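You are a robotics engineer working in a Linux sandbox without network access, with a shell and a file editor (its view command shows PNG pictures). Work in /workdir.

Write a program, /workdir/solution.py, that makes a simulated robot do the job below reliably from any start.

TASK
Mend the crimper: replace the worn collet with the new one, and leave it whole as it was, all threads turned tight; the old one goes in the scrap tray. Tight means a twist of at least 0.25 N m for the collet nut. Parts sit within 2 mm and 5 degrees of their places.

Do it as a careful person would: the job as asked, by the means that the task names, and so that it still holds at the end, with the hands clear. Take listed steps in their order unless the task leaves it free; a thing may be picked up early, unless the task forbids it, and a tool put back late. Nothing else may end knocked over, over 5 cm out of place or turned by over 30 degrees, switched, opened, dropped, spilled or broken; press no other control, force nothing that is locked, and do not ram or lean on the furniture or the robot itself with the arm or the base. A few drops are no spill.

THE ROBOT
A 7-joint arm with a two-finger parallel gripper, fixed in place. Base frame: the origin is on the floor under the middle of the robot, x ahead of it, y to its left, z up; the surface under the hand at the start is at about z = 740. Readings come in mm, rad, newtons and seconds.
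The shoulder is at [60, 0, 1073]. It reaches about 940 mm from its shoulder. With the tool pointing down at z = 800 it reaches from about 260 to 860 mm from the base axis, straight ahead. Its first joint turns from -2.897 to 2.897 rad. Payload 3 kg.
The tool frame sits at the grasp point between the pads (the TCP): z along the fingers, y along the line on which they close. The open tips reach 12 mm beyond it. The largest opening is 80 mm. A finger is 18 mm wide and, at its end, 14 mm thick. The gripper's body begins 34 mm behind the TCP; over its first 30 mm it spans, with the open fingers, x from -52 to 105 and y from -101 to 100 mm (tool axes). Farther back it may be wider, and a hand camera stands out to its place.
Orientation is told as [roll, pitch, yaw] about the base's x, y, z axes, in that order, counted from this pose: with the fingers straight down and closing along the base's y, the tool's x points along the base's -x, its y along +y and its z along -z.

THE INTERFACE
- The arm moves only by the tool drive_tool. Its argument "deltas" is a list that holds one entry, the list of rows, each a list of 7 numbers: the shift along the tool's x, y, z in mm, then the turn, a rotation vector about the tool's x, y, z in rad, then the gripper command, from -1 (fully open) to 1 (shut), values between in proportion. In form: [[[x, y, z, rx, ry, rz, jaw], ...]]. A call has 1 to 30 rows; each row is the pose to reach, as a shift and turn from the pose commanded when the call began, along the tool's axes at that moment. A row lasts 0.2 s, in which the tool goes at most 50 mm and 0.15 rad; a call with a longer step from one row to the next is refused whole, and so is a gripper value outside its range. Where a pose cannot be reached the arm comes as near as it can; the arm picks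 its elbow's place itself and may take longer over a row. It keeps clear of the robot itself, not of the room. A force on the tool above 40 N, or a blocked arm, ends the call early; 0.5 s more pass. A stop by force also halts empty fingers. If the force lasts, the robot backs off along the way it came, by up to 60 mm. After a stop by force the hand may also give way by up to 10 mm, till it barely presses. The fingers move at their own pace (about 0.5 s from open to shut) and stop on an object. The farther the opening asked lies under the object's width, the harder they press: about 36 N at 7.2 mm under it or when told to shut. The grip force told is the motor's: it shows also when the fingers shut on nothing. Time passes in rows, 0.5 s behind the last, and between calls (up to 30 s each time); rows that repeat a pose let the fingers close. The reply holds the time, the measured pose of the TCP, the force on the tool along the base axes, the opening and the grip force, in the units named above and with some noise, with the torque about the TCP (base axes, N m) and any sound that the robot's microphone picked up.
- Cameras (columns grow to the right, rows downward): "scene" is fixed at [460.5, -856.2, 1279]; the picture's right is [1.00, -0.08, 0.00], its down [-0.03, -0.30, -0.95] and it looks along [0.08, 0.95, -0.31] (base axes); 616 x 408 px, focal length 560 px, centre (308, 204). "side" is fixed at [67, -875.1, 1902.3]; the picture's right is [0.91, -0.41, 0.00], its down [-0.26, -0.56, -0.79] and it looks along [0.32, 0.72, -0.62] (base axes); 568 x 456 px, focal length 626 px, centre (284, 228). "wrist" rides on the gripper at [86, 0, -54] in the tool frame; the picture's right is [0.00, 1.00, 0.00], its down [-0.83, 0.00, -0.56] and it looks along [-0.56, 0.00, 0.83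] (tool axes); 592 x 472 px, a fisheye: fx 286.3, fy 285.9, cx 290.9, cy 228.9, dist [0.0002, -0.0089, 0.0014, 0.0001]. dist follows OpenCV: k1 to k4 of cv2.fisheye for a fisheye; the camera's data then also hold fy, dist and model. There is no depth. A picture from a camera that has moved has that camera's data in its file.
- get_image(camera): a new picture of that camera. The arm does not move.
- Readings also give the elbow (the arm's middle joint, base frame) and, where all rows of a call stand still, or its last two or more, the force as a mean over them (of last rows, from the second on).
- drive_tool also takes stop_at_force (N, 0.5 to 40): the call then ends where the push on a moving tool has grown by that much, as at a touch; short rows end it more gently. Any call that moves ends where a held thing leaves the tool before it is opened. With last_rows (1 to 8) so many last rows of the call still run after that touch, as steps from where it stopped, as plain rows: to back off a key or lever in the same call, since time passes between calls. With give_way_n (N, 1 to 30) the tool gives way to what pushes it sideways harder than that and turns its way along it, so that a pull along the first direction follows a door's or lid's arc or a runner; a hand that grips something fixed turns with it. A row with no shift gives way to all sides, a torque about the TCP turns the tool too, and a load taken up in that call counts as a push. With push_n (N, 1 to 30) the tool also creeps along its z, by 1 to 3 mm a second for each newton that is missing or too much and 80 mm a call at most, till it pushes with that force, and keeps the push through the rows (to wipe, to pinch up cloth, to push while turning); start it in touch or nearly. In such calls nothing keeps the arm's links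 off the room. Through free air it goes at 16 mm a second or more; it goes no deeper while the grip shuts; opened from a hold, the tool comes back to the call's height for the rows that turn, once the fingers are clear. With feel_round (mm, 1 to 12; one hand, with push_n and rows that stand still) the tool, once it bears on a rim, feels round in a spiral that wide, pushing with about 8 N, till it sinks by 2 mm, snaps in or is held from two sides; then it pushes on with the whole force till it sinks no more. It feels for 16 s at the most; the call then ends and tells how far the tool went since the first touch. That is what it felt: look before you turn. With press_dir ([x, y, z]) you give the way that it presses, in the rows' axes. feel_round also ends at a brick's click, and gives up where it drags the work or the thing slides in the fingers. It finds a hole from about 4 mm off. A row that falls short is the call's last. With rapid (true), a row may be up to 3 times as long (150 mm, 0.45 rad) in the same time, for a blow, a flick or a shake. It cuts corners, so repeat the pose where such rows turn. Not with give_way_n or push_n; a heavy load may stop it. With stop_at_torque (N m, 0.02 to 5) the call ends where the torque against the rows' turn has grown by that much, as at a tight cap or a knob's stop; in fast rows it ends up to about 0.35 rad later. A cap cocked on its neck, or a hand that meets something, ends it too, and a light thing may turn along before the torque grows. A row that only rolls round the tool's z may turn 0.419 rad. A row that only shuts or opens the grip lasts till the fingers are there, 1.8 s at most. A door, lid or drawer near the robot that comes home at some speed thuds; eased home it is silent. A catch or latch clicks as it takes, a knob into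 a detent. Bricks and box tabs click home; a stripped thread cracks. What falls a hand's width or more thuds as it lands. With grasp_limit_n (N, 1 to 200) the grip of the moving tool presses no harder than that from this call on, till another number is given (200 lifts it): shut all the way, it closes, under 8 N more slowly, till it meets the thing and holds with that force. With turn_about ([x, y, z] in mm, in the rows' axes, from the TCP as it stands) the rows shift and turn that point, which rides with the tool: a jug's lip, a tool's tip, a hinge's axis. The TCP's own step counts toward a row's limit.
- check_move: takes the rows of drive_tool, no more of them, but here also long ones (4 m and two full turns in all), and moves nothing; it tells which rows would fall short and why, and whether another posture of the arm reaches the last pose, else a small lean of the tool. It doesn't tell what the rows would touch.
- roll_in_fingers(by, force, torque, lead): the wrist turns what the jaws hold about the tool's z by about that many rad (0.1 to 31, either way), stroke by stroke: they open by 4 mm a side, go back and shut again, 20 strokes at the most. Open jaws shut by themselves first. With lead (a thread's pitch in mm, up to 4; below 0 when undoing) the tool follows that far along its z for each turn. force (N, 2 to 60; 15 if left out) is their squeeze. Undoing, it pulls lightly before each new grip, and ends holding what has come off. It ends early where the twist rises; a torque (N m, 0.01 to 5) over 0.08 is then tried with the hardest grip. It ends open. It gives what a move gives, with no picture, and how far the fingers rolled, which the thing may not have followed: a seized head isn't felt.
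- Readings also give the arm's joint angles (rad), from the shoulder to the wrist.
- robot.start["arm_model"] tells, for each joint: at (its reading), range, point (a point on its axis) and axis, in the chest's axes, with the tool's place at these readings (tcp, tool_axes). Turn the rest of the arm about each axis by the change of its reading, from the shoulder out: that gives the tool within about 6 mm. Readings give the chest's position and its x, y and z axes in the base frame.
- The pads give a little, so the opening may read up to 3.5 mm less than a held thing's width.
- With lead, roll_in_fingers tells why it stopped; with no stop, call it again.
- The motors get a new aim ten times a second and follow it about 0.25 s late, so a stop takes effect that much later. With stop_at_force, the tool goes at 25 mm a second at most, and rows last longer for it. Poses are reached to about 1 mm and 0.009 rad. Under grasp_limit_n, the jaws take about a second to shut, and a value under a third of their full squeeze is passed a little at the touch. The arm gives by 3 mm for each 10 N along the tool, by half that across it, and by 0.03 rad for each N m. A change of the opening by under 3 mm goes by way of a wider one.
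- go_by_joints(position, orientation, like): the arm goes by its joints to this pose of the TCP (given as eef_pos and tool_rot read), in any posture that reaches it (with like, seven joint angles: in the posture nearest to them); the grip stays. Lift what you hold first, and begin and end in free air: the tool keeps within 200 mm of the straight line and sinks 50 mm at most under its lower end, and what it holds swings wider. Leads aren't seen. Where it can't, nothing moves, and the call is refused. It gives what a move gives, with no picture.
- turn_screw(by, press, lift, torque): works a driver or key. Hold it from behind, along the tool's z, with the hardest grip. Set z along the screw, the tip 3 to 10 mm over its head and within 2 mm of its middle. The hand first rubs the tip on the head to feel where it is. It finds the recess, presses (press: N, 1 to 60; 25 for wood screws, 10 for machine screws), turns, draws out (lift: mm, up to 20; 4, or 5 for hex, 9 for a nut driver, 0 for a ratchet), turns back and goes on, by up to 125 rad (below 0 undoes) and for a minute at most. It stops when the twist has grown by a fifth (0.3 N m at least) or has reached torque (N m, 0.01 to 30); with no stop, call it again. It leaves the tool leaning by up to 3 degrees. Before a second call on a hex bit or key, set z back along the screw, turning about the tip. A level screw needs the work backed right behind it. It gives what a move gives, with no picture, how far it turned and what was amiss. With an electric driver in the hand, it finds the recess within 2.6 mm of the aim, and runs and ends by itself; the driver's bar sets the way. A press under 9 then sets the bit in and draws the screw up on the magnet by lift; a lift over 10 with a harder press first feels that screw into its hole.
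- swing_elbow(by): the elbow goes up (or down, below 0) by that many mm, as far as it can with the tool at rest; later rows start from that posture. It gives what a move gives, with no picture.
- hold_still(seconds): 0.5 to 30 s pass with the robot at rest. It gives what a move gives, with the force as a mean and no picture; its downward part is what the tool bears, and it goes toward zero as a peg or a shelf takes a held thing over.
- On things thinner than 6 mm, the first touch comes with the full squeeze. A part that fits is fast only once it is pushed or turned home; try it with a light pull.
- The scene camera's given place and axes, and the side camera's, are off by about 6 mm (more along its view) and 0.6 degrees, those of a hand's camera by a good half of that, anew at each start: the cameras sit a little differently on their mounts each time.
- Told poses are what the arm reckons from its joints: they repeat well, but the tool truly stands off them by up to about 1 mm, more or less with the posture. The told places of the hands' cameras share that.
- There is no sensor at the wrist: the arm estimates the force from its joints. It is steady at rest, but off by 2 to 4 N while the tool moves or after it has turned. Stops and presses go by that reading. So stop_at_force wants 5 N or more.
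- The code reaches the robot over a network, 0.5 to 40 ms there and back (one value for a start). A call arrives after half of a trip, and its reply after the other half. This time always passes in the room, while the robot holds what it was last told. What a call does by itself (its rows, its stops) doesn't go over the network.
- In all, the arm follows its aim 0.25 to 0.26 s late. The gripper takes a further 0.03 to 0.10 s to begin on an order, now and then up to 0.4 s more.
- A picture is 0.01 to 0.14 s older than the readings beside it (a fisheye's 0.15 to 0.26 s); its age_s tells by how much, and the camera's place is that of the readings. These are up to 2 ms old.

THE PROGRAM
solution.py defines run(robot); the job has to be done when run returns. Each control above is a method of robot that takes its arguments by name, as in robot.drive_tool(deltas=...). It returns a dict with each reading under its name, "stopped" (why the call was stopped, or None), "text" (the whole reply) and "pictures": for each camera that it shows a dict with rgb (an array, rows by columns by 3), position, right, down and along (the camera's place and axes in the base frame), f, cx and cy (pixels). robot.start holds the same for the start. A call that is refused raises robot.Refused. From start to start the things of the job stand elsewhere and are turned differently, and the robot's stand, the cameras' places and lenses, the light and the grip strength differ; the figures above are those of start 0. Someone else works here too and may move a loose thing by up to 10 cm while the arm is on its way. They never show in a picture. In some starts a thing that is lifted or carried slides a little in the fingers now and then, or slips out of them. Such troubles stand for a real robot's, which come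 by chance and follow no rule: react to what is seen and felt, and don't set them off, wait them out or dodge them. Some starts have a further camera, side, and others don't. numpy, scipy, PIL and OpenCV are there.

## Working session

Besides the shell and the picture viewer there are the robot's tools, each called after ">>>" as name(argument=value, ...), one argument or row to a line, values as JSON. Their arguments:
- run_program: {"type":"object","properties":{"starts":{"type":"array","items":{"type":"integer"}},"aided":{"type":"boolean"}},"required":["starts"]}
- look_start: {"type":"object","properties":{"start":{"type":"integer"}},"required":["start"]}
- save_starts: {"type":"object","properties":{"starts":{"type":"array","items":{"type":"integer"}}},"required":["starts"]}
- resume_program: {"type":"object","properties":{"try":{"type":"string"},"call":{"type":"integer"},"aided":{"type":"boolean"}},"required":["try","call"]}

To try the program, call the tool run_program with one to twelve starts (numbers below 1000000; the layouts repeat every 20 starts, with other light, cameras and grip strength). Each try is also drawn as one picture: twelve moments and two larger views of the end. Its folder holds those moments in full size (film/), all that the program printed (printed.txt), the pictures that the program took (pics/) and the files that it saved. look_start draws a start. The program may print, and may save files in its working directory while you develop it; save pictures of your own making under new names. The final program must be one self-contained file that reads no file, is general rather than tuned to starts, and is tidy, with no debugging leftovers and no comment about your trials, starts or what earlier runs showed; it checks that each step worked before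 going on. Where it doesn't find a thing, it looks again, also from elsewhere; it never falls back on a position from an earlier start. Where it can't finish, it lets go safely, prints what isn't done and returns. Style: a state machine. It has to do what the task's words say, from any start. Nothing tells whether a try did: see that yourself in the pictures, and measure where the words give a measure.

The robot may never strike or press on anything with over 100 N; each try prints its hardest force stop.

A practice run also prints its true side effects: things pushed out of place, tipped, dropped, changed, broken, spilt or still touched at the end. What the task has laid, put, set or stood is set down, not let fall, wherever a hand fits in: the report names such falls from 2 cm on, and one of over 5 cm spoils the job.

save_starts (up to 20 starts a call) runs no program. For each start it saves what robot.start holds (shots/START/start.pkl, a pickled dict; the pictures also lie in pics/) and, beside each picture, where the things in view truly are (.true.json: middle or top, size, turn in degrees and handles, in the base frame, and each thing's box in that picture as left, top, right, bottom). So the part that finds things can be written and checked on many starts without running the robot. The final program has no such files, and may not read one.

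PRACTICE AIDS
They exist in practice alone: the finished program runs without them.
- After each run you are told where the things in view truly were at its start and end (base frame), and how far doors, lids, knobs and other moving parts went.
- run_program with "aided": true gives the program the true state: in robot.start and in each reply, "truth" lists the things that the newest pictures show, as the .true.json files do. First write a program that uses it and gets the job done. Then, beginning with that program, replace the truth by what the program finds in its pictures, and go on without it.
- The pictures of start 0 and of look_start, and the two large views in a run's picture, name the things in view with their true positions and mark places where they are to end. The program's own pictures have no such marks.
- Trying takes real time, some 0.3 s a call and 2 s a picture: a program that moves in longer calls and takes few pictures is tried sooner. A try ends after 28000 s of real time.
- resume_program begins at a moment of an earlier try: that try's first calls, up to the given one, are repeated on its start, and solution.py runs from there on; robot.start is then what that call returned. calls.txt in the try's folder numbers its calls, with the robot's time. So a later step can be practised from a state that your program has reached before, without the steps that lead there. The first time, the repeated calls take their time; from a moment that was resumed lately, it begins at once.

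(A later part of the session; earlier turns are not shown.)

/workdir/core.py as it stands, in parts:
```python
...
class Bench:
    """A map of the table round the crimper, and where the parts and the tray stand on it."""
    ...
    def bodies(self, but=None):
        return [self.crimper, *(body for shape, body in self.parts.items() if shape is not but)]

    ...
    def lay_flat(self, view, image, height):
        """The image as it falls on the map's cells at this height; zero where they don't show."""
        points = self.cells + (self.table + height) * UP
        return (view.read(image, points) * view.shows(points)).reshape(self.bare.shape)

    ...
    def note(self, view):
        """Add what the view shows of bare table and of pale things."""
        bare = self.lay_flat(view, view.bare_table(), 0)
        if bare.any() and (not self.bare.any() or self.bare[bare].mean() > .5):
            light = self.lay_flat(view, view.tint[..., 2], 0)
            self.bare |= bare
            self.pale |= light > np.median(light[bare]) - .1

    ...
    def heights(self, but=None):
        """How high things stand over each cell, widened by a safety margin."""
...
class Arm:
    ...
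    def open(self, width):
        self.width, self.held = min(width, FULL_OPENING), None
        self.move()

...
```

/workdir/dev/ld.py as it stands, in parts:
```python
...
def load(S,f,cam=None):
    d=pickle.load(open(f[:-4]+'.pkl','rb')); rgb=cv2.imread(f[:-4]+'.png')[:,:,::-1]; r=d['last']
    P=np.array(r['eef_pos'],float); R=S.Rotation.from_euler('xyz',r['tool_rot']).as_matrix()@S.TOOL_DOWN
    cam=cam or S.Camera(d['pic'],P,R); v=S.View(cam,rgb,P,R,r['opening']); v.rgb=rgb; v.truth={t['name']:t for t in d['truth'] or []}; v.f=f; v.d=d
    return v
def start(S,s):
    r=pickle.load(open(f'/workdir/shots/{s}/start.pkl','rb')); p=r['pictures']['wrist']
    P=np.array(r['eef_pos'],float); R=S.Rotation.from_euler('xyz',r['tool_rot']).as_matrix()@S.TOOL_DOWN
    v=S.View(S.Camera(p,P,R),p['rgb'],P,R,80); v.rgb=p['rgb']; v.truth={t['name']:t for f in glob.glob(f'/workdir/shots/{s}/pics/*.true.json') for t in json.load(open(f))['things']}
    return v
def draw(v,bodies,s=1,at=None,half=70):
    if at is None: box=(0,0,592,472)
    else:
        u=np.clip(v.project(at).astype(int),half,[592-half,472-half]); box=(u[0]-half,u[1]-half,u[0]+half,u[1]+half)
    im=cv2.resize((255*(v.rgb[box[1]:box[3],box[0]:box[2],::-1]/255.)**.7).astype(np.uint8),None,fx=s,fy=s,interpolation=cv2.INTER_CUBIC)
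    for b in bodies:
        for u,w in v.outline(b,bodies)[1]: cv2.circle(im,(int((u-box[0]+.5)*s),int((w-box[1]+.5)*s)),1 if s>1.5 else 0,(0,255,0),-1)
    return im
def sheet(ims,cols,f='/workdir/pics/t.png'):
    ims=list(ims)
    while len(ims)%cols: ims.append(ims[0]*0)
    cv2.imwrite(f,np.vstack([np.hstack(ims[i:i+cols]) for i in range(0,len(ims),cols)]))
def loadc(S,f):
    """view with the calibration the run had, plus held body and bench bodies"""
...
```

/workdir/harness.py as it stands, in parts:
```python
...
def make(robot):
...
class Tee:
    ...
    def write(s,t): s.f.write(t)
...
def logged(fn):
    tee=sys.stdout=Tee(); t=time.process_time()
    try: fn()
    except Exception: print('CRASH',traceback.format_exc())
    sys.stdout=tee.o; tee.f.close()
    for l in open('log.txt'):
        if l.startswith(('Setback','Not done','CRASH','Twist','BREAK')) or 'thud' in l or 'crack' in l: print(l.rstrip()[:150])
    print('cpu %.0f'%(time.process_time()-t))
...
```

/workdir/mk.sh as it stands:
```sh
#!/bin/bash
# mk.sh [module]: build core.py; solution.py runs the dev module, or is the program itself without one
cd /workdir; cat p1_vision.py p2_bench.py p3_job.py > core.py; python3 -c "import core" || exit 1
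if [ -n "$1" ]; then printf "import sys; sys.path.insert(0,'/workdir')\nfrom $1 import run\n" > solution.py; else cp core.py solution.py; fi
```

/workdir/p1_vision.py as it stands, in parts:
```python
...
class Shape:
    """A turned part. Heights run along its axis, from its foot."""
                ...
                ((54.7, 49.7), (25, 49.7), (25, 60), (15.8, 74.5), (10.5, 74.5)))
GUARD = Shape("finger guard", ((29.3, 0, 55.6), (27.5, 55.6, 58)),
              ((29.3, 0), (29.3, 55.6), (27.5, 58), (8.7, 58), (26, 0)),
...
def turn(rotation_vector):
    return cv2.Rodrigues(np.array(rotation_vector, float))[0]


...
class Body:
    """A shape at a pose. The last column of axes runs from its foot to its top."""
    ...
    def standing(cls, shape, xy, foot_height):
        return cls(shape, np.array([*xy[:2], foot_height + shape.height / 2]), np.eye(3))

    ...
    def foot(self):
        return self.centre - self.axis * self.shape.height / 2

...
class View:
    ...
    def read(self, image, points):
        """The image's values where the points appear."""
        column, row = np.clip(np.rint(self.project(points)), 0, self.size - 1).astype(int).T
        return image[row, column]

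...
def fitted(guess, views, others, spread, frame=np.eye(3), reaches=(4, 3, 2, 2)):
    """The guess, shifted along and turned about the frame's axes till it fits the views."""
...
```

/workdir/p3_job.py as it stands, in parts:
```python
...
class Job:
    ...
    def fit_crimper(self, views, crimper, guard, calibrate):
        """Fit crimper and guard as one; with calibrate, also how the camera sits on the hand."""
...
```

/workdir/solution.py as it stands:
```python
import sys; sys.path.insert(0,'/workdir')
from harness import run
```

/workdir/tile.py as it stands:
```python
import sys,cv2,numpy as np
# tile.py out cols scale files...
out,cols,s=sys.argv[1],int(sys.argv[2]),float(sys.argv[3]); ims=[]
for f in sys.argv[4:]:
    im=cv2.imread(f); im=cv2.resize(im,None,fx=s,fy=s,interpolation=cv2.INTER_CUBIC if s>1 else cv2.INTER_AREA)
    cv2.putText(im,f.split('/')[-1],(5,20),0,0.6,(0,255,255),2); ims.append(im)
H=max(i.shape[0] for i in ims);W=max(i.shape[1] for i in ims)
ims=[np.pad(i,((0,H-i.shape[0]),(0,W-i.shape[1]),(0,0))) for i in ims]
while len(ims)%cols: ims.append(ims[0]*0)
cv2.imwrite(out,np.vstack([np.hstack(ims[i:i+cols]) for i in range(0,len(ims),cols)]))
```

```bash
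cd /workdir && python3 - <<'E'
s=open('p1_vision.py').read()
i=s.index('GUARD = Shape('); j=s.index('WORN = ')
s=s[:i]+'''GUARD = Shape("finger guard", ((29.4, .4, 55.7), (27.4, 55.7, 58)),
              ((29.45, .4), (29.4, 55.7), (27.4, 57.9), (8.7, 58), (26, 0)),
              "yellow", seat=50, hold=42, settles=.55)
NUT = Shape("collet nut", ((21.6, 0, 31.8), (20.5, 31.8, 33)),
            ((21.7, .1), (21.6, 31.8), (20.5, 33), (8.1, 33), (16.5, 0)),
            "grey", seat=67.7, hold=21, settles=.6)
RING = Shape("thrust ring", ((14.9, 0, 11.2), (14, 11.2, 12)), ((14.95, .6), (14.9, 11.2), (7.9, 12), (7.9, 0)),
             "blue", seat=85, hold=14.5, settles=.8)
NEW = Shape("new collet", ((9.9, 0, 24.2), (6.8, 24.2, 38)),
            ((9.8, .9), (9.9, 24.2), (6.8, 37), (4.1, 38), (4.1, 0)),
            "yellow", seat=61, hold=28, settles=.4)
'''+s[j:]
open('p1_vision.py','w').write(s)
E
./mk.sh harness; cd dev; cat > f5.py <<'E'
from ld import *; import core as S
from collections import defaultdict
res=defaultdict(list); ims=[]
for f in sorted(glob.glob('/workdir/runs/023_*/x_*_set_down.png')+glob.glob('/workdir/runs/023_*/x_*_insert.png')+glob.glob('/workdir/runs/018_*/x_*_[is][ne][st]*.png')):
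    d=pickle.load(open(f[:-4]+'.pkl','rb'))
    if not d['held'] or (d['held'][0]=='worn collet' and len(res['worn collet'])>8 and '_start5' in f): continue
    v=loadc(S,f); sh=v.load.shape; t=v.truth.get(sh.name)
    if not t: continue
    off=v.bodies[0].foot; off=off-[round(off[0],-1),round(off[1],-1),740]; c=np.array(t['centre'])+off*[1,1,1]
    g=S.Body(sh,c,v.load.axes)
    b=S.fitted(g,[v],[],(3,.3,3,.003,.1,.003),v.axes,(4,3,2,2)); e=(b.centre-c)@v.axes
    res[sh.name].append([*e,b.lean-np.radians(t['tilt'])])
    if sh is S.RING: print(f[14:],e,'%.3f'%b.lean,t['tilt']); ims.append(draw(v,[b],3,b.centre,55))
for k,x in res.items(): print(k,len(x),np.mean(x,0),np.std(x,0),abs(np.array(x)).max(0))
sheet(ims[:12],4)
E
python3 f5.py
```

```text
018_start1/x_018_set_down.png [ 0.04  0.34 -0.1 ] 0.023 0
018_start1/x_030_insert.png [-0.02 -0.38 -0.35] 0.015 0
023_start0/x_018_set_down.png [-0.33  0.16  0.24] 0.034 0
023_start0/x_030_insert.png [-0.27  0.17  0.32] 0.028 0
023_start2/x_018_set_down.png [0.09 0.25 0.29] 0.038 0
023_start3/x_022_set_down.png [-0.56  0.33 -0.28] 0.021 1
023_start3/x_032_insert.png [-0.32  0.   -0.01] 0.022 0
023_start4/x_018_set_down.png [-0.92  0.19 -0.65] 0.038 0
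023_start4/x_019_set_down.png [-1.63  0.08  1.06] 0.007 6
023_start4/x_034_insert.png [-1.22  0.19  0.05] 0.025 0
023_start4/x_035_insert.png [-0.8   0.4  -0.14] 0.002 1
023_start5/x_018_set_down.png [-0.9  -0.01 -0.2 ] 0.026 0
023_start6/x_018_set_down.png [-1.52 -0.3   0.85] 0.035 0
023_start6/x_029_insert.png [-0.31 -0.01  0.59] 0.020 0
finger guard 12 [ 0.18  0.01 -0.27  0.  ] [0.41 0.22 0.19 0.  ] [0.79 0.33 0.51 0.01]
collet nut 11 [ 0.42  0.13 -0.28  0.  ] [0.35 0.33 0.33 0.  ] [0.99 0.79 0.87 0.01]
thrust ring 14 [-0.62  0.1   0.12  0.01] [0.54 0.22 0.46 0.03] [1.63 0.4  1.06 0.1 ]
worn collet 27 [0.21 0.15 0.13 0.01] [0.43 0.33 0.5  0.01] [1.21 0.75 1.22 0.02]
new collet 6 [ 0.77 -0.01 -0.33  0.01] [0.51 0.15 0.47 0.01] [1.46 0.28 1.12 0.01]
```

```bash
cd /workdir/dev; cat >> ld.py <<'E'
def bench(S,v):
    B=v.d['bench']; b=S.Bench(v.bodies[0]); b.parts={x.shape:x for x in v.bodies[1:]}; b.tray=B['tray']
    if isinstance(b.tray,tuple) and hasattr(S,'Tray'): b.tray=S.Tray(S.TRAY,np.array([*b.tray[0][:2],b.table+15]),S.turn(S.UP*b.tray[1]))
    un=lambda a:np.unpackbits(a)[:b.bare.size].reshape(b.bare.shape)>0
    b.bare,b.pale=un(B['bare']),un(B['pale']); return b
def hmap(b,h,s=2):
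    im=cv2.applyColorMap(np.clip(h*2,0,255).astype(np.uint8),cv2.COLORMAP_TURBO); im[(h==0)&b.bare]=(200,200,200); im[(h==0)&~b.bare]=(60,60,60)
    return cv2.resize(im.transpose(1,0,2)[::-1,::-1],None,fx=s,fy=s,interpolation=cv2.INTER_NEAREST)
E
cat > f6.py <<'E'
from ld import *; import core as S
ims=[]
for f,sh in (('023_start2/x_064',S.NEW),('023_start2/x_056',S.NEW),('023_start3/x_027',S.NEW),('023_start0/x_026',S.NEW),('023_start5/x_020',S.WORN),('023_start4/x_030',S.NEW)):
    v=loadc(S,glob.glob(f'/workdir/runs/{f}*png')[0]); b=bench(S,v); ims.append(hmap(b,b.heights(sh),1.8))
sheet(ims,3)
E
python3 f6.py
```

```text
(no output)
```

View /workdir/pics/t.png

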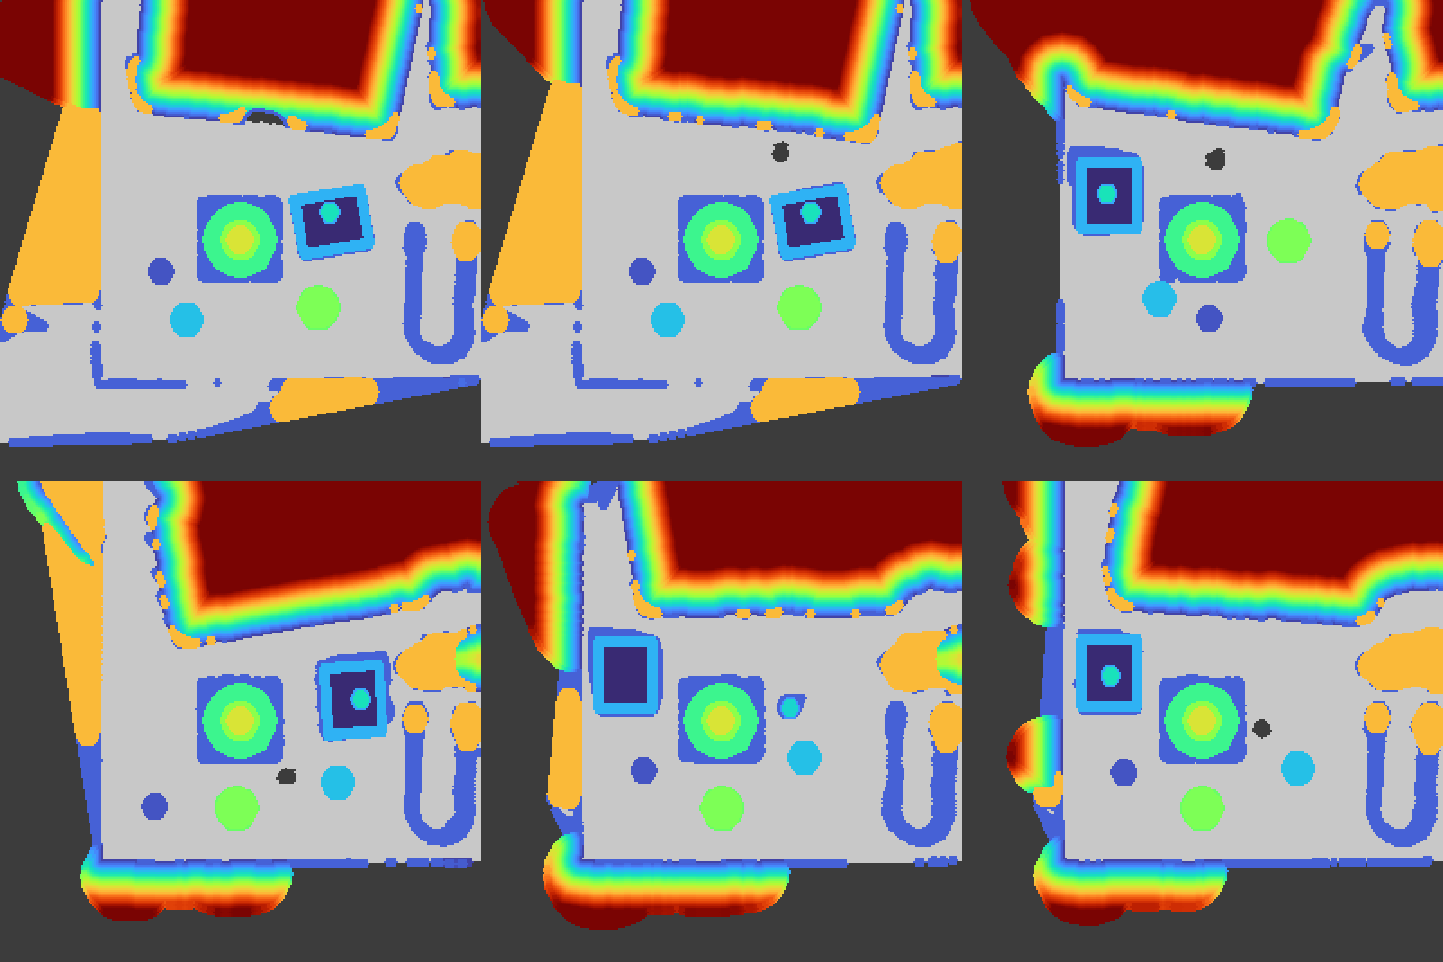

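```bash
cd /workdir && cat > exp8.py <<'E'
from harness import *
def run(robot):
    job,spy=make(robot); logged(job.survey)
E
./mk.sh exp8
```

```text
(no output)
```

>>> run_program(
  starts=[8,9,10,11,12,13,14,15,16,17,18,19],
  aided=true,
)

```text
start 8: the program ran to its end; ended at 38 s after 31 calls; force stops 0; side effects: none; picture: runs/024_start8/film.png
truly, at the start (base frame, mm): new collet middle [509.0, -7.0, 759.0], turned -118.0 degrees; collet nut middle [510.0, 170.0, 824.0], turned -90.0 degrees; finger guard middle [510.0, 170.0, 819.0], turned -90.0 degrees; scrap top [580.0, 325.0, 744.0], turned -90.0 degrees; red air hose middle [393.0, -160.0, 743.0]; red plug middle [509.0, -118.0, 746.0], turned -90.0 degrees; red plug middle [509.0, -202.0, 746.0], turned -90.0 degrees; green plug middle [509.0, -258.0, 746.0], turned -90.0 degrees; green air hose middle [393.0, -300.0, 743.0]
truly, at the end (base frame, mm): new collet middle [509.0, -7.0, 759.0], turned -118.0 degrees; collet nut middle [510.0, 170.0, 824.0], turned -90.0 degrees; finger guard middle [510.0, 170.0, 819.0], turned -90.0 degrees; worn collet middle [510.0, 170.0, 820.0], turned -90.0 degrees; scrap top [580.0, 325.0, 744.0], turned -90.0 degrees; scrap tray middle [580.0, 325.0, 755.0], turned -90.0 degrees; leaflet middle [768.0, 84.0, 873.0], turned -85.0 degrees; red plug middle [509.0, -118.0, 746.0], turned -90.0 degrees; red air hose middle [393.0, -160.0, 743.0]; red plug middle [509.0, -202.0, 746.0], turned -90.0 degrees; green plug middle [509.0, -258.0, 746.0], turned -90.0 degrees
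cpu 5

start 9: the program ran to its end; ended at 39 s after 31 calls; force stops 0; side effects: none; picture: runs/024_start9/film.png
truly, at the start (base frame, mm): new collet middle [681.0, 278.0, 759.0], turned 56.0 degrees; collet nut middle [610.0, 370.0, 824.0], turned -90.0 degrees; finger guard middle [610.0, 370.0, 819.0], turned -90.0 degrees; scrap top [680.0, 525.0, 744.0], turned -90.0 degrees; red plug middle [609.0, -2.0, 746.0], turned -90.0 degrees; green plug middle [609.0, -58.0, 746.0], turned -90.0 degrees; red air hose middle [493.0, 40.0, 743.0]; green air hose middle [493.0, -100.0, 743.0]; red plug middle [609.0, 82.0, 746.0], turned -90.0 degrees; green plug middle [609.0, -142.0, 746.0], turned -90.0 degrees
truly, at the end (base frame, mm): new collet middle [681.0, 278.0, 759.0], turned 56.0 degrees; collet nut middle [610.0, 370.0, 824.0], turned -90.0 degrees; finger guard middle [610.0, 370.0, 819.0], turned -90.0 degrees; worn collet middle [610.0, 370.0, 820.0], turned -90.0 degrees; scrap top [680.0, 525.0, 744.0], turned -90.0 degrees; scrap tray middle [680.0, 525.0, 755.0], turned -90.0 degrees; leaflet middle [866.0, 272.0, 873.0], turned -88.0 degrees; red plug middle [609.0, 82.0, 746.0], turned -90.0 degrees; red air hose middle [493.0, 40.0, 743.0]; red plug middle [609.0, -2.0, 746.0], turned -90.0 degrees
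cpu 5

start 10: the program ran to its end; ended at 37 s after 31 calls; force stops 0; side effects: none; picture: runs/024_start10/film.png
truly, at the start (base frame, mm): new collet middle [562.0, 57.0, 759.0], turned 16.0 degrees; collet nut middle [560.0, 220.0, 824.0], turned -90.0 degrees; finger guard middle [560.0, 220.0, 819.0], turned -90.0 degrees; scrap top [630.0, 375.0, 744.0], turned -90.0 degrees; red plug middle [559.0, -68.0, 746.0], turned -90.0 degrees; red air hose middle [443.0, -110.0, 743.0]; red plug middle [559.0, -152.0, 746.0], turned -90.0 degrees; green plug middle [559.0, -208.0, 746.0], turned -90.0 degrees
truly, at the end (base frame, mm): new collet middle [562.0, 57.0, 759.0], turned 16.0 degrees; collet nut middle [560.0, 220.0, 824.0], turned -90.0 degrees; finger guard middle [560.0, 220.0, 819.0], turned -90.0 degrees; worn collet middle [560.0, 220.0, 820.0], turned -90.0 degrees; scrap top [630.0, 375.0, 744.0], turned -90.0 degrees; scrap tray middle [630.0, 375.0, 755.0], turned -90.0 degrees; leaflet middle [874.0, 214.0, 873.0], turned -81.0 degrees; red plug middle [559.0, -68.0, 746.0], turned -90.0 degrees; red air hose middle [443.0, -110.0, 743.0]; red plug middle [559.0, -152.0, 746.0], turned -90.0 degrees; green plug middle [559.0, -208.0, 746.0], turned -90.0 degrees
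cpu 5

start 11: the program ran to its end; ended at 39 s after 31 calls; force stops 0; side effects: none; picture: runs/024_start11/film.png
truly, at the start (base frame, mm): new collet middle [649.0, 114.0, 759.0], turned -52.0 degrees; collet nut middle [510.0, 220.0, 824.0], turned -90.0 degrees; finger guard middle [510.0, 220.0, 819.0], turned -90.0 degrees; scrap top [580.0, 375.0, 744.0], turned -90.0 degrees; scrap tray middle [580.0, 375.0, 755.0], turned -90.0 degrees
truly, at the end (base frame, mm): new collet middle [649.0, 114.0, 759.0], turned -52.0 degrees; collet nut middle [510.0, 220.0, 824.0], turned -90.0 degrees; finger guard middle [510.0, 220.0, 819.0], turned -90.0 degrees; worn collet middle [510.0, 220.0, 820.0], turned -90.0 degrees; scrap top [580.0, 375.0, 744.0], turned -90.0 degrees; scrap tray middle [580.0, 375.0, 755.0], turned -90.0 degrees; leaflet middle [786.0, 144.0, 873.0], turned -92.0 degrees; red plug middle [509.0, -68.0, 746.0], turned -90.0 degrees; red air hose middle [393.0, -110.0, 743.0]; red plug middle [509.0, -152.0, 746.0], turned -90.0 degrees; green plug middle [509.0, -208.0, 746.0], turned -90.0 degrees
cpu 5

start 12: the program ran to its end; ended at 37 s after 31 calls; force stops 0; side effects: none; picture: runs/024_start12/film.png
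truly, at the start (base frame, mm): new collet middle [697.0, 66.0, 759.0], turned 153.0 degrees; collet nut middle [610.0, 270.0, 824.0], turned -90.0 degrees; finger guard middle [610.0, 270.0, 819.0], turned -90.0 degrees; scrap top [680.0, 425.0, 744.0], turned -90.0 degrees; red air hose middle [493.0, -60.0, 743.0]; red plug middle [609.0, -18.0, 746.0], turned -90.0 degrees; red plug middle [609.0, -102.0, 746.0], turned -90.0 degrees; green plug middle [609.0, -158.0, 746.0], turned -90.0 degrees; green air hose middle [493.0, -200.0, 743.0]
truly, at the end (base frame, mm): new collet middle [697.0, 66.0, 759.0], turned 153.0 degrees; collet nut middle [610.0, 270.0, 824.0], turned -90.0 degrees; finger guard middle [610.0, 270.0, 819.0], turned -90.0 degrees; worn collet middle [610.0, 270.0, 820.0], turned -90.0 degrees; scrap top [680.0, 425.0, 744.0], turned -90.0 degrees; scrap tray middle [680.0, 425.0, 755.0], turned -90.0 degrees; leaflet middle [903.0, 268.0, 873.0], turned -82.0 degrees; red plug middle [609.0, -18.0, 746.0], turned -90.0 degrees; red air hose middle [493.0, -60.0, 743.0]; red plug middle [609.0, -102.0, 746.0], turned -90.0 degrees
cpu 5

start 13: the program ran to its end; ended at 38 s after 31 calls; force stops 0; side effects: none; picture: runs/024_start13/film.png
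truly, at the start (base frame, mm): new collet middle [625.0, 202.0, 759.0], turned -159.0 degrees; collet nut middle [510.0, 270.0, 824.0], turned -90.0 degrees; finger guard middle [510.0, 270.0, 819.0], turned -90.0 degrees; worn collet middle [510.0, 270.0, 820.0], turned -90.0 degrees; scrap top [580.0, 425.0, 744.0], turned -90.0 degrees; scrap tray middle [580.0, 425.0, 755.0], turned -90.0 degrees
truly, at the end (base frame, mm): new collet middle [625.0, 202.0, 759.0], turned -159.0 degrees; collet nut middle [510.0, 270.0, 824.0], turned -90.0 degrees; finger guard middle [510.0, 270.0, 819.0], turned -90.0 degrees; worn collet middle [510.0, 270.0, 820.0], turned -90.0 degrees; scrap top [580.0, 425.0, 744.0], turned -90.0 degrees; scrap tray middle [580.0, 425.0, 755.0], turned -90.0 degrees; leaflet middle [785.0, 170.0, 873.0], turned -89.0 degrees; red plug middle [509.0, -18.0, 746.0], turned -90.0 degrees; red air hose middle [393.0, -60.0, 743.0]; red plug middle [509.0, -102.0, 746.0], turned -90.0 degrees; green plug middle [509.0, -158.0, 746.0], turned -90.0 degrees
cpu 6

start 14: the program ran to its end; ended at 37 s after 31 calls; force stops 0; side effects: none; picture: runs/024_start14/film.png
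truly, at the start (base frame, mm): new collet middle [617.0, 375.0, 759.0], turned -49.0 degrees; collet nut middle [510.0, 320.0, 824.0], turned -90.0 degrees; finger guard middle [510.0, 320.0, 819.0], turned -90.0 degrees; worn collet middle [510.0, 320.0, 820.0], turned -90.0 degrees; scrap top [580.0, 475.0, 744.0], turned -90.0 degrees; leaflet middle [792.0, 301.0, 873.0], turned -83.0 degrees; red plug middle [509.0, 32.0, 746.0], turned -90.0 degrees
truly, at the end (base frame, mm): new collet middle [617.0, 375.0, 759.0], turned -49.0 degrees; collet nut middle [510.0, 320.0, 824.0], turned -90.0 degrees; finger guard middle [510.0, 320.0, 819.0], turned -90.0 degrees; worn collet middle [510.0, 320.0, 820.0], turned -90.0 degrees; scrap top [580.0, 475.0, 744.0], turned -90.0 degrees; scrap tray middle [580.0, 475.0, 755.0], turned -90.0 degrees; leaflet middle [792.0, 301.0, 873.0], turned -83.0 degrees; red plug middle [509.0, 32.0, 746.0], turned -90.0 degrees; red air hose middle [393.0, -10.0, 743.0]; red plug middle [509.0, -52.0, 746.0], turned -90.0 degrees; green plug middle [509.0, -108.0, 746.0], turned -90.0 degrees
cpu 6

start 15: the program ran to its end; ended at 38 s after 31 calls; force stops 0; side effects: none; picture: runs/024_start15/film.png
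truly, at the start (base frame, mm): new collet middle [725.0, 127.0, 759.0], turned -105.0 degrees; collet nut middle [610.0, 170.0, 824.0], turned -90.0 degrees; finger guard middle [610.0, 170.0, 819.0], turned -90.0 degrees; scrap top [680.0, 325.0, 744.0], turned -90.0 degrees; scrap tray middle [680.0, 325.0, 755.0], turned -90.0 degrees
truly, at the end (base frame, mm): new collet middle [725.0, 127.0, 759.0], turned -105.0 degrees; collet nut middle [610.0, 170.0, 824.0], turned -90.0 degrees; finger guard middle [610.0, 170.0, 819.0], turned -90.0 degrees; worn collet middle [610.0, 170.0, 820.0], turned -90.0 degrees; scrap top [680.0, 325.0, 744.0], turned -90.0 degrees; scrap tray middle [680.0, 325.0, 755.0], turned -90.0 degrees; leaflet middle [868.0, 129.0, 873.0], turned -92.0 degrees; red plug middle [609.0, -118.0, 746.0], turned -90.0 degrees; red air hose middle [493.0, -160.0, 743.0]; red plug middle [609.0, -202.0, 746.0], turned -90.0 degrees
cpu 5

start 16: the program ran to its end; ended at 37 s after 31 calls; force stops 0; side effects: none; picture: runs/024_start16/film.png
truly, at the start (base frame, mm): new collet middle [692.0, 246.0, 759.0], turned 50.0 degrees; collet nut middle [560.0, 220.0, 824.0], turned -90.0 degrees; finger guard middle [560.0, 220.0, 819.0], turned -90.0 degrees; worn collet middle [560.0, 220.0, 820.0], turned -90.0 degrees; scrap top [630.0, 375.0, 744.0], turned -90.0 degrees; red plug middle [559.0, -68.0, 746.0], turned -90.0 degrees; red air hose middle [443.0, -110.0, 743.0]; red plug middle [559.0, -152.0, 746.0], turned -90.0 degrees
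truly, at the end (base frame, mm): new collet middle [692.0, 246.0, 759.0], turned 50.0 degrees; collet nut middle [560.0, 220.0, 824.0], turned -90.0 degrees; finger guard middle [560.0, 220.0, 819.0], turned -90.0 degrees; worn collet middle [560.0, 220.0, 820.0], turned -90.0 degrees; scrap top [630.0, 375.0, 744.0], turned -90.0 degrees; scrap tray middle [630.0, 375.0, 755.0], turned -90.0 degrees; leaflet middle [828.0, 217.0, 873.0], turned -89.0 degrees; red plug middle [559.0, -68.0, 746.0], turned -90.0 degrees; red air hose middle [443.0, -110.0, 743.0]; red plug middle [559.0, -152.0, 746.0], turned -90.0 degrees; green plug middle [559.0, -208.0, 746.0], turned -90.0 degrees
cpu 6

start 17: the program ran to its end; ended at 39 s after 31 calls; force stops 0; side effects: none; picture: runs/024_start17/film.png
truly, at the start (base frame, mm): new collet middle [491.0, 391.0, 759.0], turned 156.0 degrees; collet nut middle [560.0, 270.0, 824.0], turned -90.0 degrees; finger guard middle [560.0, 270.0, 819.0], turned -90.0 degrees; worn collet middle [560.0, 270.0, 820.0], turned -90.0 degrees; scrap top [630.0, 425.0, 744.0], turned -90.0 degrees; red plug middle [559.0, -102.0, 746.0], turned -90.0 degrees; green plug middle [559.0, -158.0, 746.0], turned -90.0 degrees; red plug middle [559.0, -18.0, 746.0], turned -90.0 degrees; green plug middle [559.0, -242.0, 746.0], turned -90.0 degrees; red air hose middle [443.0, -60.0, 743.0]; green air hose middle [443.0, -200.0, 743.0]
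truly, at the end (base frame, mm): new collet middle [491.0, 391.0, 759.0], turned 156.0 degrees; collet nut middle [560.0, 270.0, 824.0], turned -90.0 degrees; finger guard middle [560.0, 270.0, 819.0], turned -90.0 degrees; worn collet middle [560.0, 270.0, 820.0], turned -90.0 degrees; scrap top [630.0, 425.0, 744.0], turned -90.0 degrees; scrap tray middle [630.0, 425.0, 755.0], turned -90.0 degrees; leaflet middle [834.0, 232.0, 873.0], turned -97.0 degrees; red plug middle [559.0, -18.0, 746.0], turned -90.0 degrees; red air hose middle [443.0, -60.0, 743.0]; red plug middle [559.0, -102.0, 746.0], turned -90.0 degrees; green plug middle [559.0, -158.0, 746.0], turned -90.0 degrees
cpu 6

start 18: the program ran to its end; ended at 8 s after 8 calls; force stops 0; side effects: none; picture: runs/024_start18/film.png
truly, at the start (base frame, mm): new collet middle [498.0, 263.0, 759.0], turned 53.0 degrees; finger guard middle [610.0, 220.0, 819.0], turned -90.0 degrees; scrap top [680.0, 375.0, 744.0], turned -90.0 degrees
truly, at the end (base frame, mm): new collet middle [498.0, 263.0, 759.0], turned 53.0 degrees; finger guard middle [610.0, 220.0, 819.0], turned -90.0 degrees; scrap top [680.0, 375.0, 744.0], turned -90.0 degrees; lever arch binder middle [866.0, 687.0, 1000.0], turned -90.0 degrees
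CRASH Traceback (most recent call last):
cpu 0

start 19: the program ran to its end; ended at 37 s after 31 calls; force stops 0; side effects: none; picture: runs/024_start19/film.png
truly, at the start (base frame, mm): new collet middle [458.0, 277.0, 759.0], turned -55.0 degrees; finger guard middle [510.0, 170.0, 819.0], turned -90.0 degrees; worn collet middle [510.0, 170.0, 820.0], turned -90.0 degrees; scrap top [580.0, 325.0, 744.0], turned -90.0 degrees; red plug middle [509.0, -118.0, 746.0], turned -90.0 degrees
truly, at the end (base frame, mm): new collet middle [458.0, 277.0, 759.0], turned -55.0 degrees; collet nut middle [510.0, 170.0, 824.0], turned -90.0 degrees; finger guard middle [510.0, 170.0, 819.0], turned -90.0 degrees; worn collet middle [510.0, 170.0, 820.0], turned -90.0 degrees; scrap top [580.0, 325.0, 744.0], turned -90.0 degrees; scrap tray middle [580.0, 325.0, 755.0], turned -90.0 degrees; leaflet middle [805.0, 106.0, 873.0], turned -99.0 degrees; red plug middle [509.0, -118.0, 746.0], turned -90.0 degrees; red air hose middle [393.0, -160.0, 743.0]; red plug middle [509.0, -202.0, 746.0], turned -90.0 degrees; green plug middle [509.0, -258.0, 746.0], turned -90.0 degrees
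cpu 6
```

```bash
cd /workdir; tail -12 runs/024_start18/log.txt | cut -c1-160; cd dev; cat > f7.py <<'E'
from ld import *; import core as S
def surveyed(run):
    fs=sorted(glob.glob(f'/workdir/runs/{run}/x_*_survey.png')); last=sorted(glob.glob(f'/workdir/runs/{run}/x_*.png'))[-1]
    vs=[loadc(S,f) for f in fs]; cam=vs[0].camera
    for v in vs: v.camera=cam
    cr=vs[-1].bodies[0]; guard=S.Body.standing(S.GUARD,cr.centre,cr.foot[2]+50)
    class J: camera=cam
    S.Job.fit_crimper(J,vs,cr,guard,True)
    b=S.Bench(cr); b.parts[S.GUARD]=guard
    return b,vs
RUNS=['023_start%d'%i for i in (0,2,3,4,5,6)]+['018_start1']+['024_start%d'%i for i in (8,9,10,11,12,13,14,15,16,17,19)]
if __name__=='__main__':
  ims=[]
  for run in RUNS:
    b,vs=surveyed(run)
    pickle.dump((b,vs),open(f'/tmp/sv_{run}.pkl','wb'))
    acc=0;n=0
    for v in vs:
        acc=acc+b.lay_flat(v,np.minimum(v.steepness,.5),0); n=n+b.lay_flat(v,np.ones(v.steepness.shape),0); b.note(v)
    im=cv2.cvtColor((acc/np.maximum(n,1)*500).astype(np.uint8),cv2.COLOR_GRAY2BGR); im[b.bare,1]=np.maximum(im[b.bare,1],90)
    ims.append(im.transpose(1,0,2)[::-1,::-1].copy())
  sheet(ims,6)
E
python3 f7.py
```

```text
  File "/workdir/core.py", line 874, in find_crimper
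    arm.move([*(guard.centre[:2] - [60, 0]), height])
    ~~~~~~~~^^^^^^^^^^^^^^^^^^^^^^^^^^^^^^^^^^^^^^^^^
  File "/workdir/core.py", line 667, in move
    return all(self.drive(poses[first:first + 29], **options) for first in range(0, count, 29))
  File "/workdir/core.py", line 667, in <genexpr>
    return all(self.drive(poses[first:first + 29], **options) for first in range(0, count, 29))
               ~~~~~~~~~~^^^^^^^^^^^^^^^^^^^^^^^^^^^^^^^^^^^^
  File "/workdir/core.py", line 650, in drive
    raise Setback("a pose was out of reach")
core.Setback: a pose was out of reach
```

View /workdir/pics/t.png

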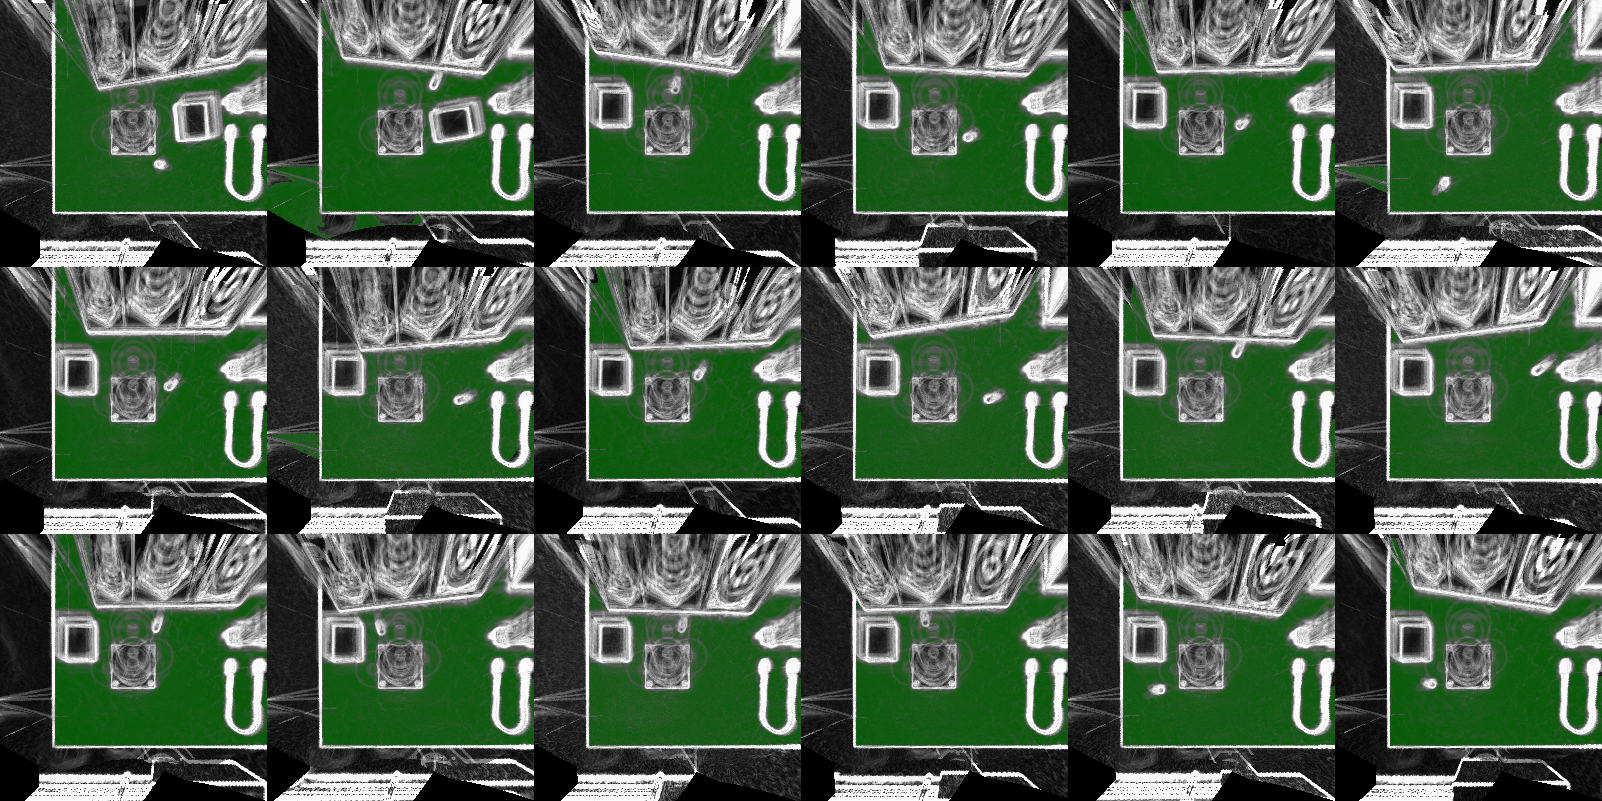

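```bash
cd /workdir; ls runs/024_start18; cat runs/024_start18/calls.txt; cd dev; python3 - <<'E'
from ld import *; import core as S
for f in sorted(glob.glob('/workdir/runs/024_start18/x_*png')):
    v=load(S,f); print(v.position,v.d['last']['tool_rot'])
for s in range(20): print(pickle.load(open(f'/workdir/shots/{s}/start.pkl','rb'))['eef_pos'],end=' ')
E
```

```text
calls.txt
film
film.png
log.txt
pics
printed.txt
solution.py
x_001_find_crimper.pkl
x_001_find_crimper.png
x_002_find_crimper.pkl
x_002_find_crimper.png
1 0.9 s drive_tool
2 1.9 s drive_tool
3 3.2 s hold_still
4 3.2 s get_image
5 6.1 s drive_tool
6 7.4 s hold_still
7 7.4 s get_image
8 8.2 s drive_tool
[ 212.6  513.9 1131.4] [0.0, 0.0, 0.0]
[ 435.2  656.8 1131. ] [0.0, 0.0, 0.0]
[406.6, 377.8, 1024.4] [210.9, 449.5, 1097.4] [372.6, 405.1, 1108.9] [364.8, 309.8, 1038.7] [289.6, 388.6, 1119.9] [422.7, -113.6, 1113.9] [317.2, 426.1, 1106.1] [401.0, 390.8, 1027.0] [383.2, -60.7, 1114.0] [535.8, -14.4, 1042.8] [482.9, 71.9, 1074.7] [320.3, 432.4, 1040.3] [467.4, 127.6, 1030.2] [352.6, 369.2, 1114.2] [514.5, 215.3, 1123.7] [405.3, 362.3, 1048.7] [521.4, 44.7, 1120.0] [536.5, -122.2, 1106.8] [212.7, 513.9, 1131.4] [376.4, 115.6, 1105.3] 
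```

```bash
cd /workdir; python3 tile.py pics/t.png 2 0.8 runs/024_start18/x_00[12]*.png && echo ok
```

```text
ok
```

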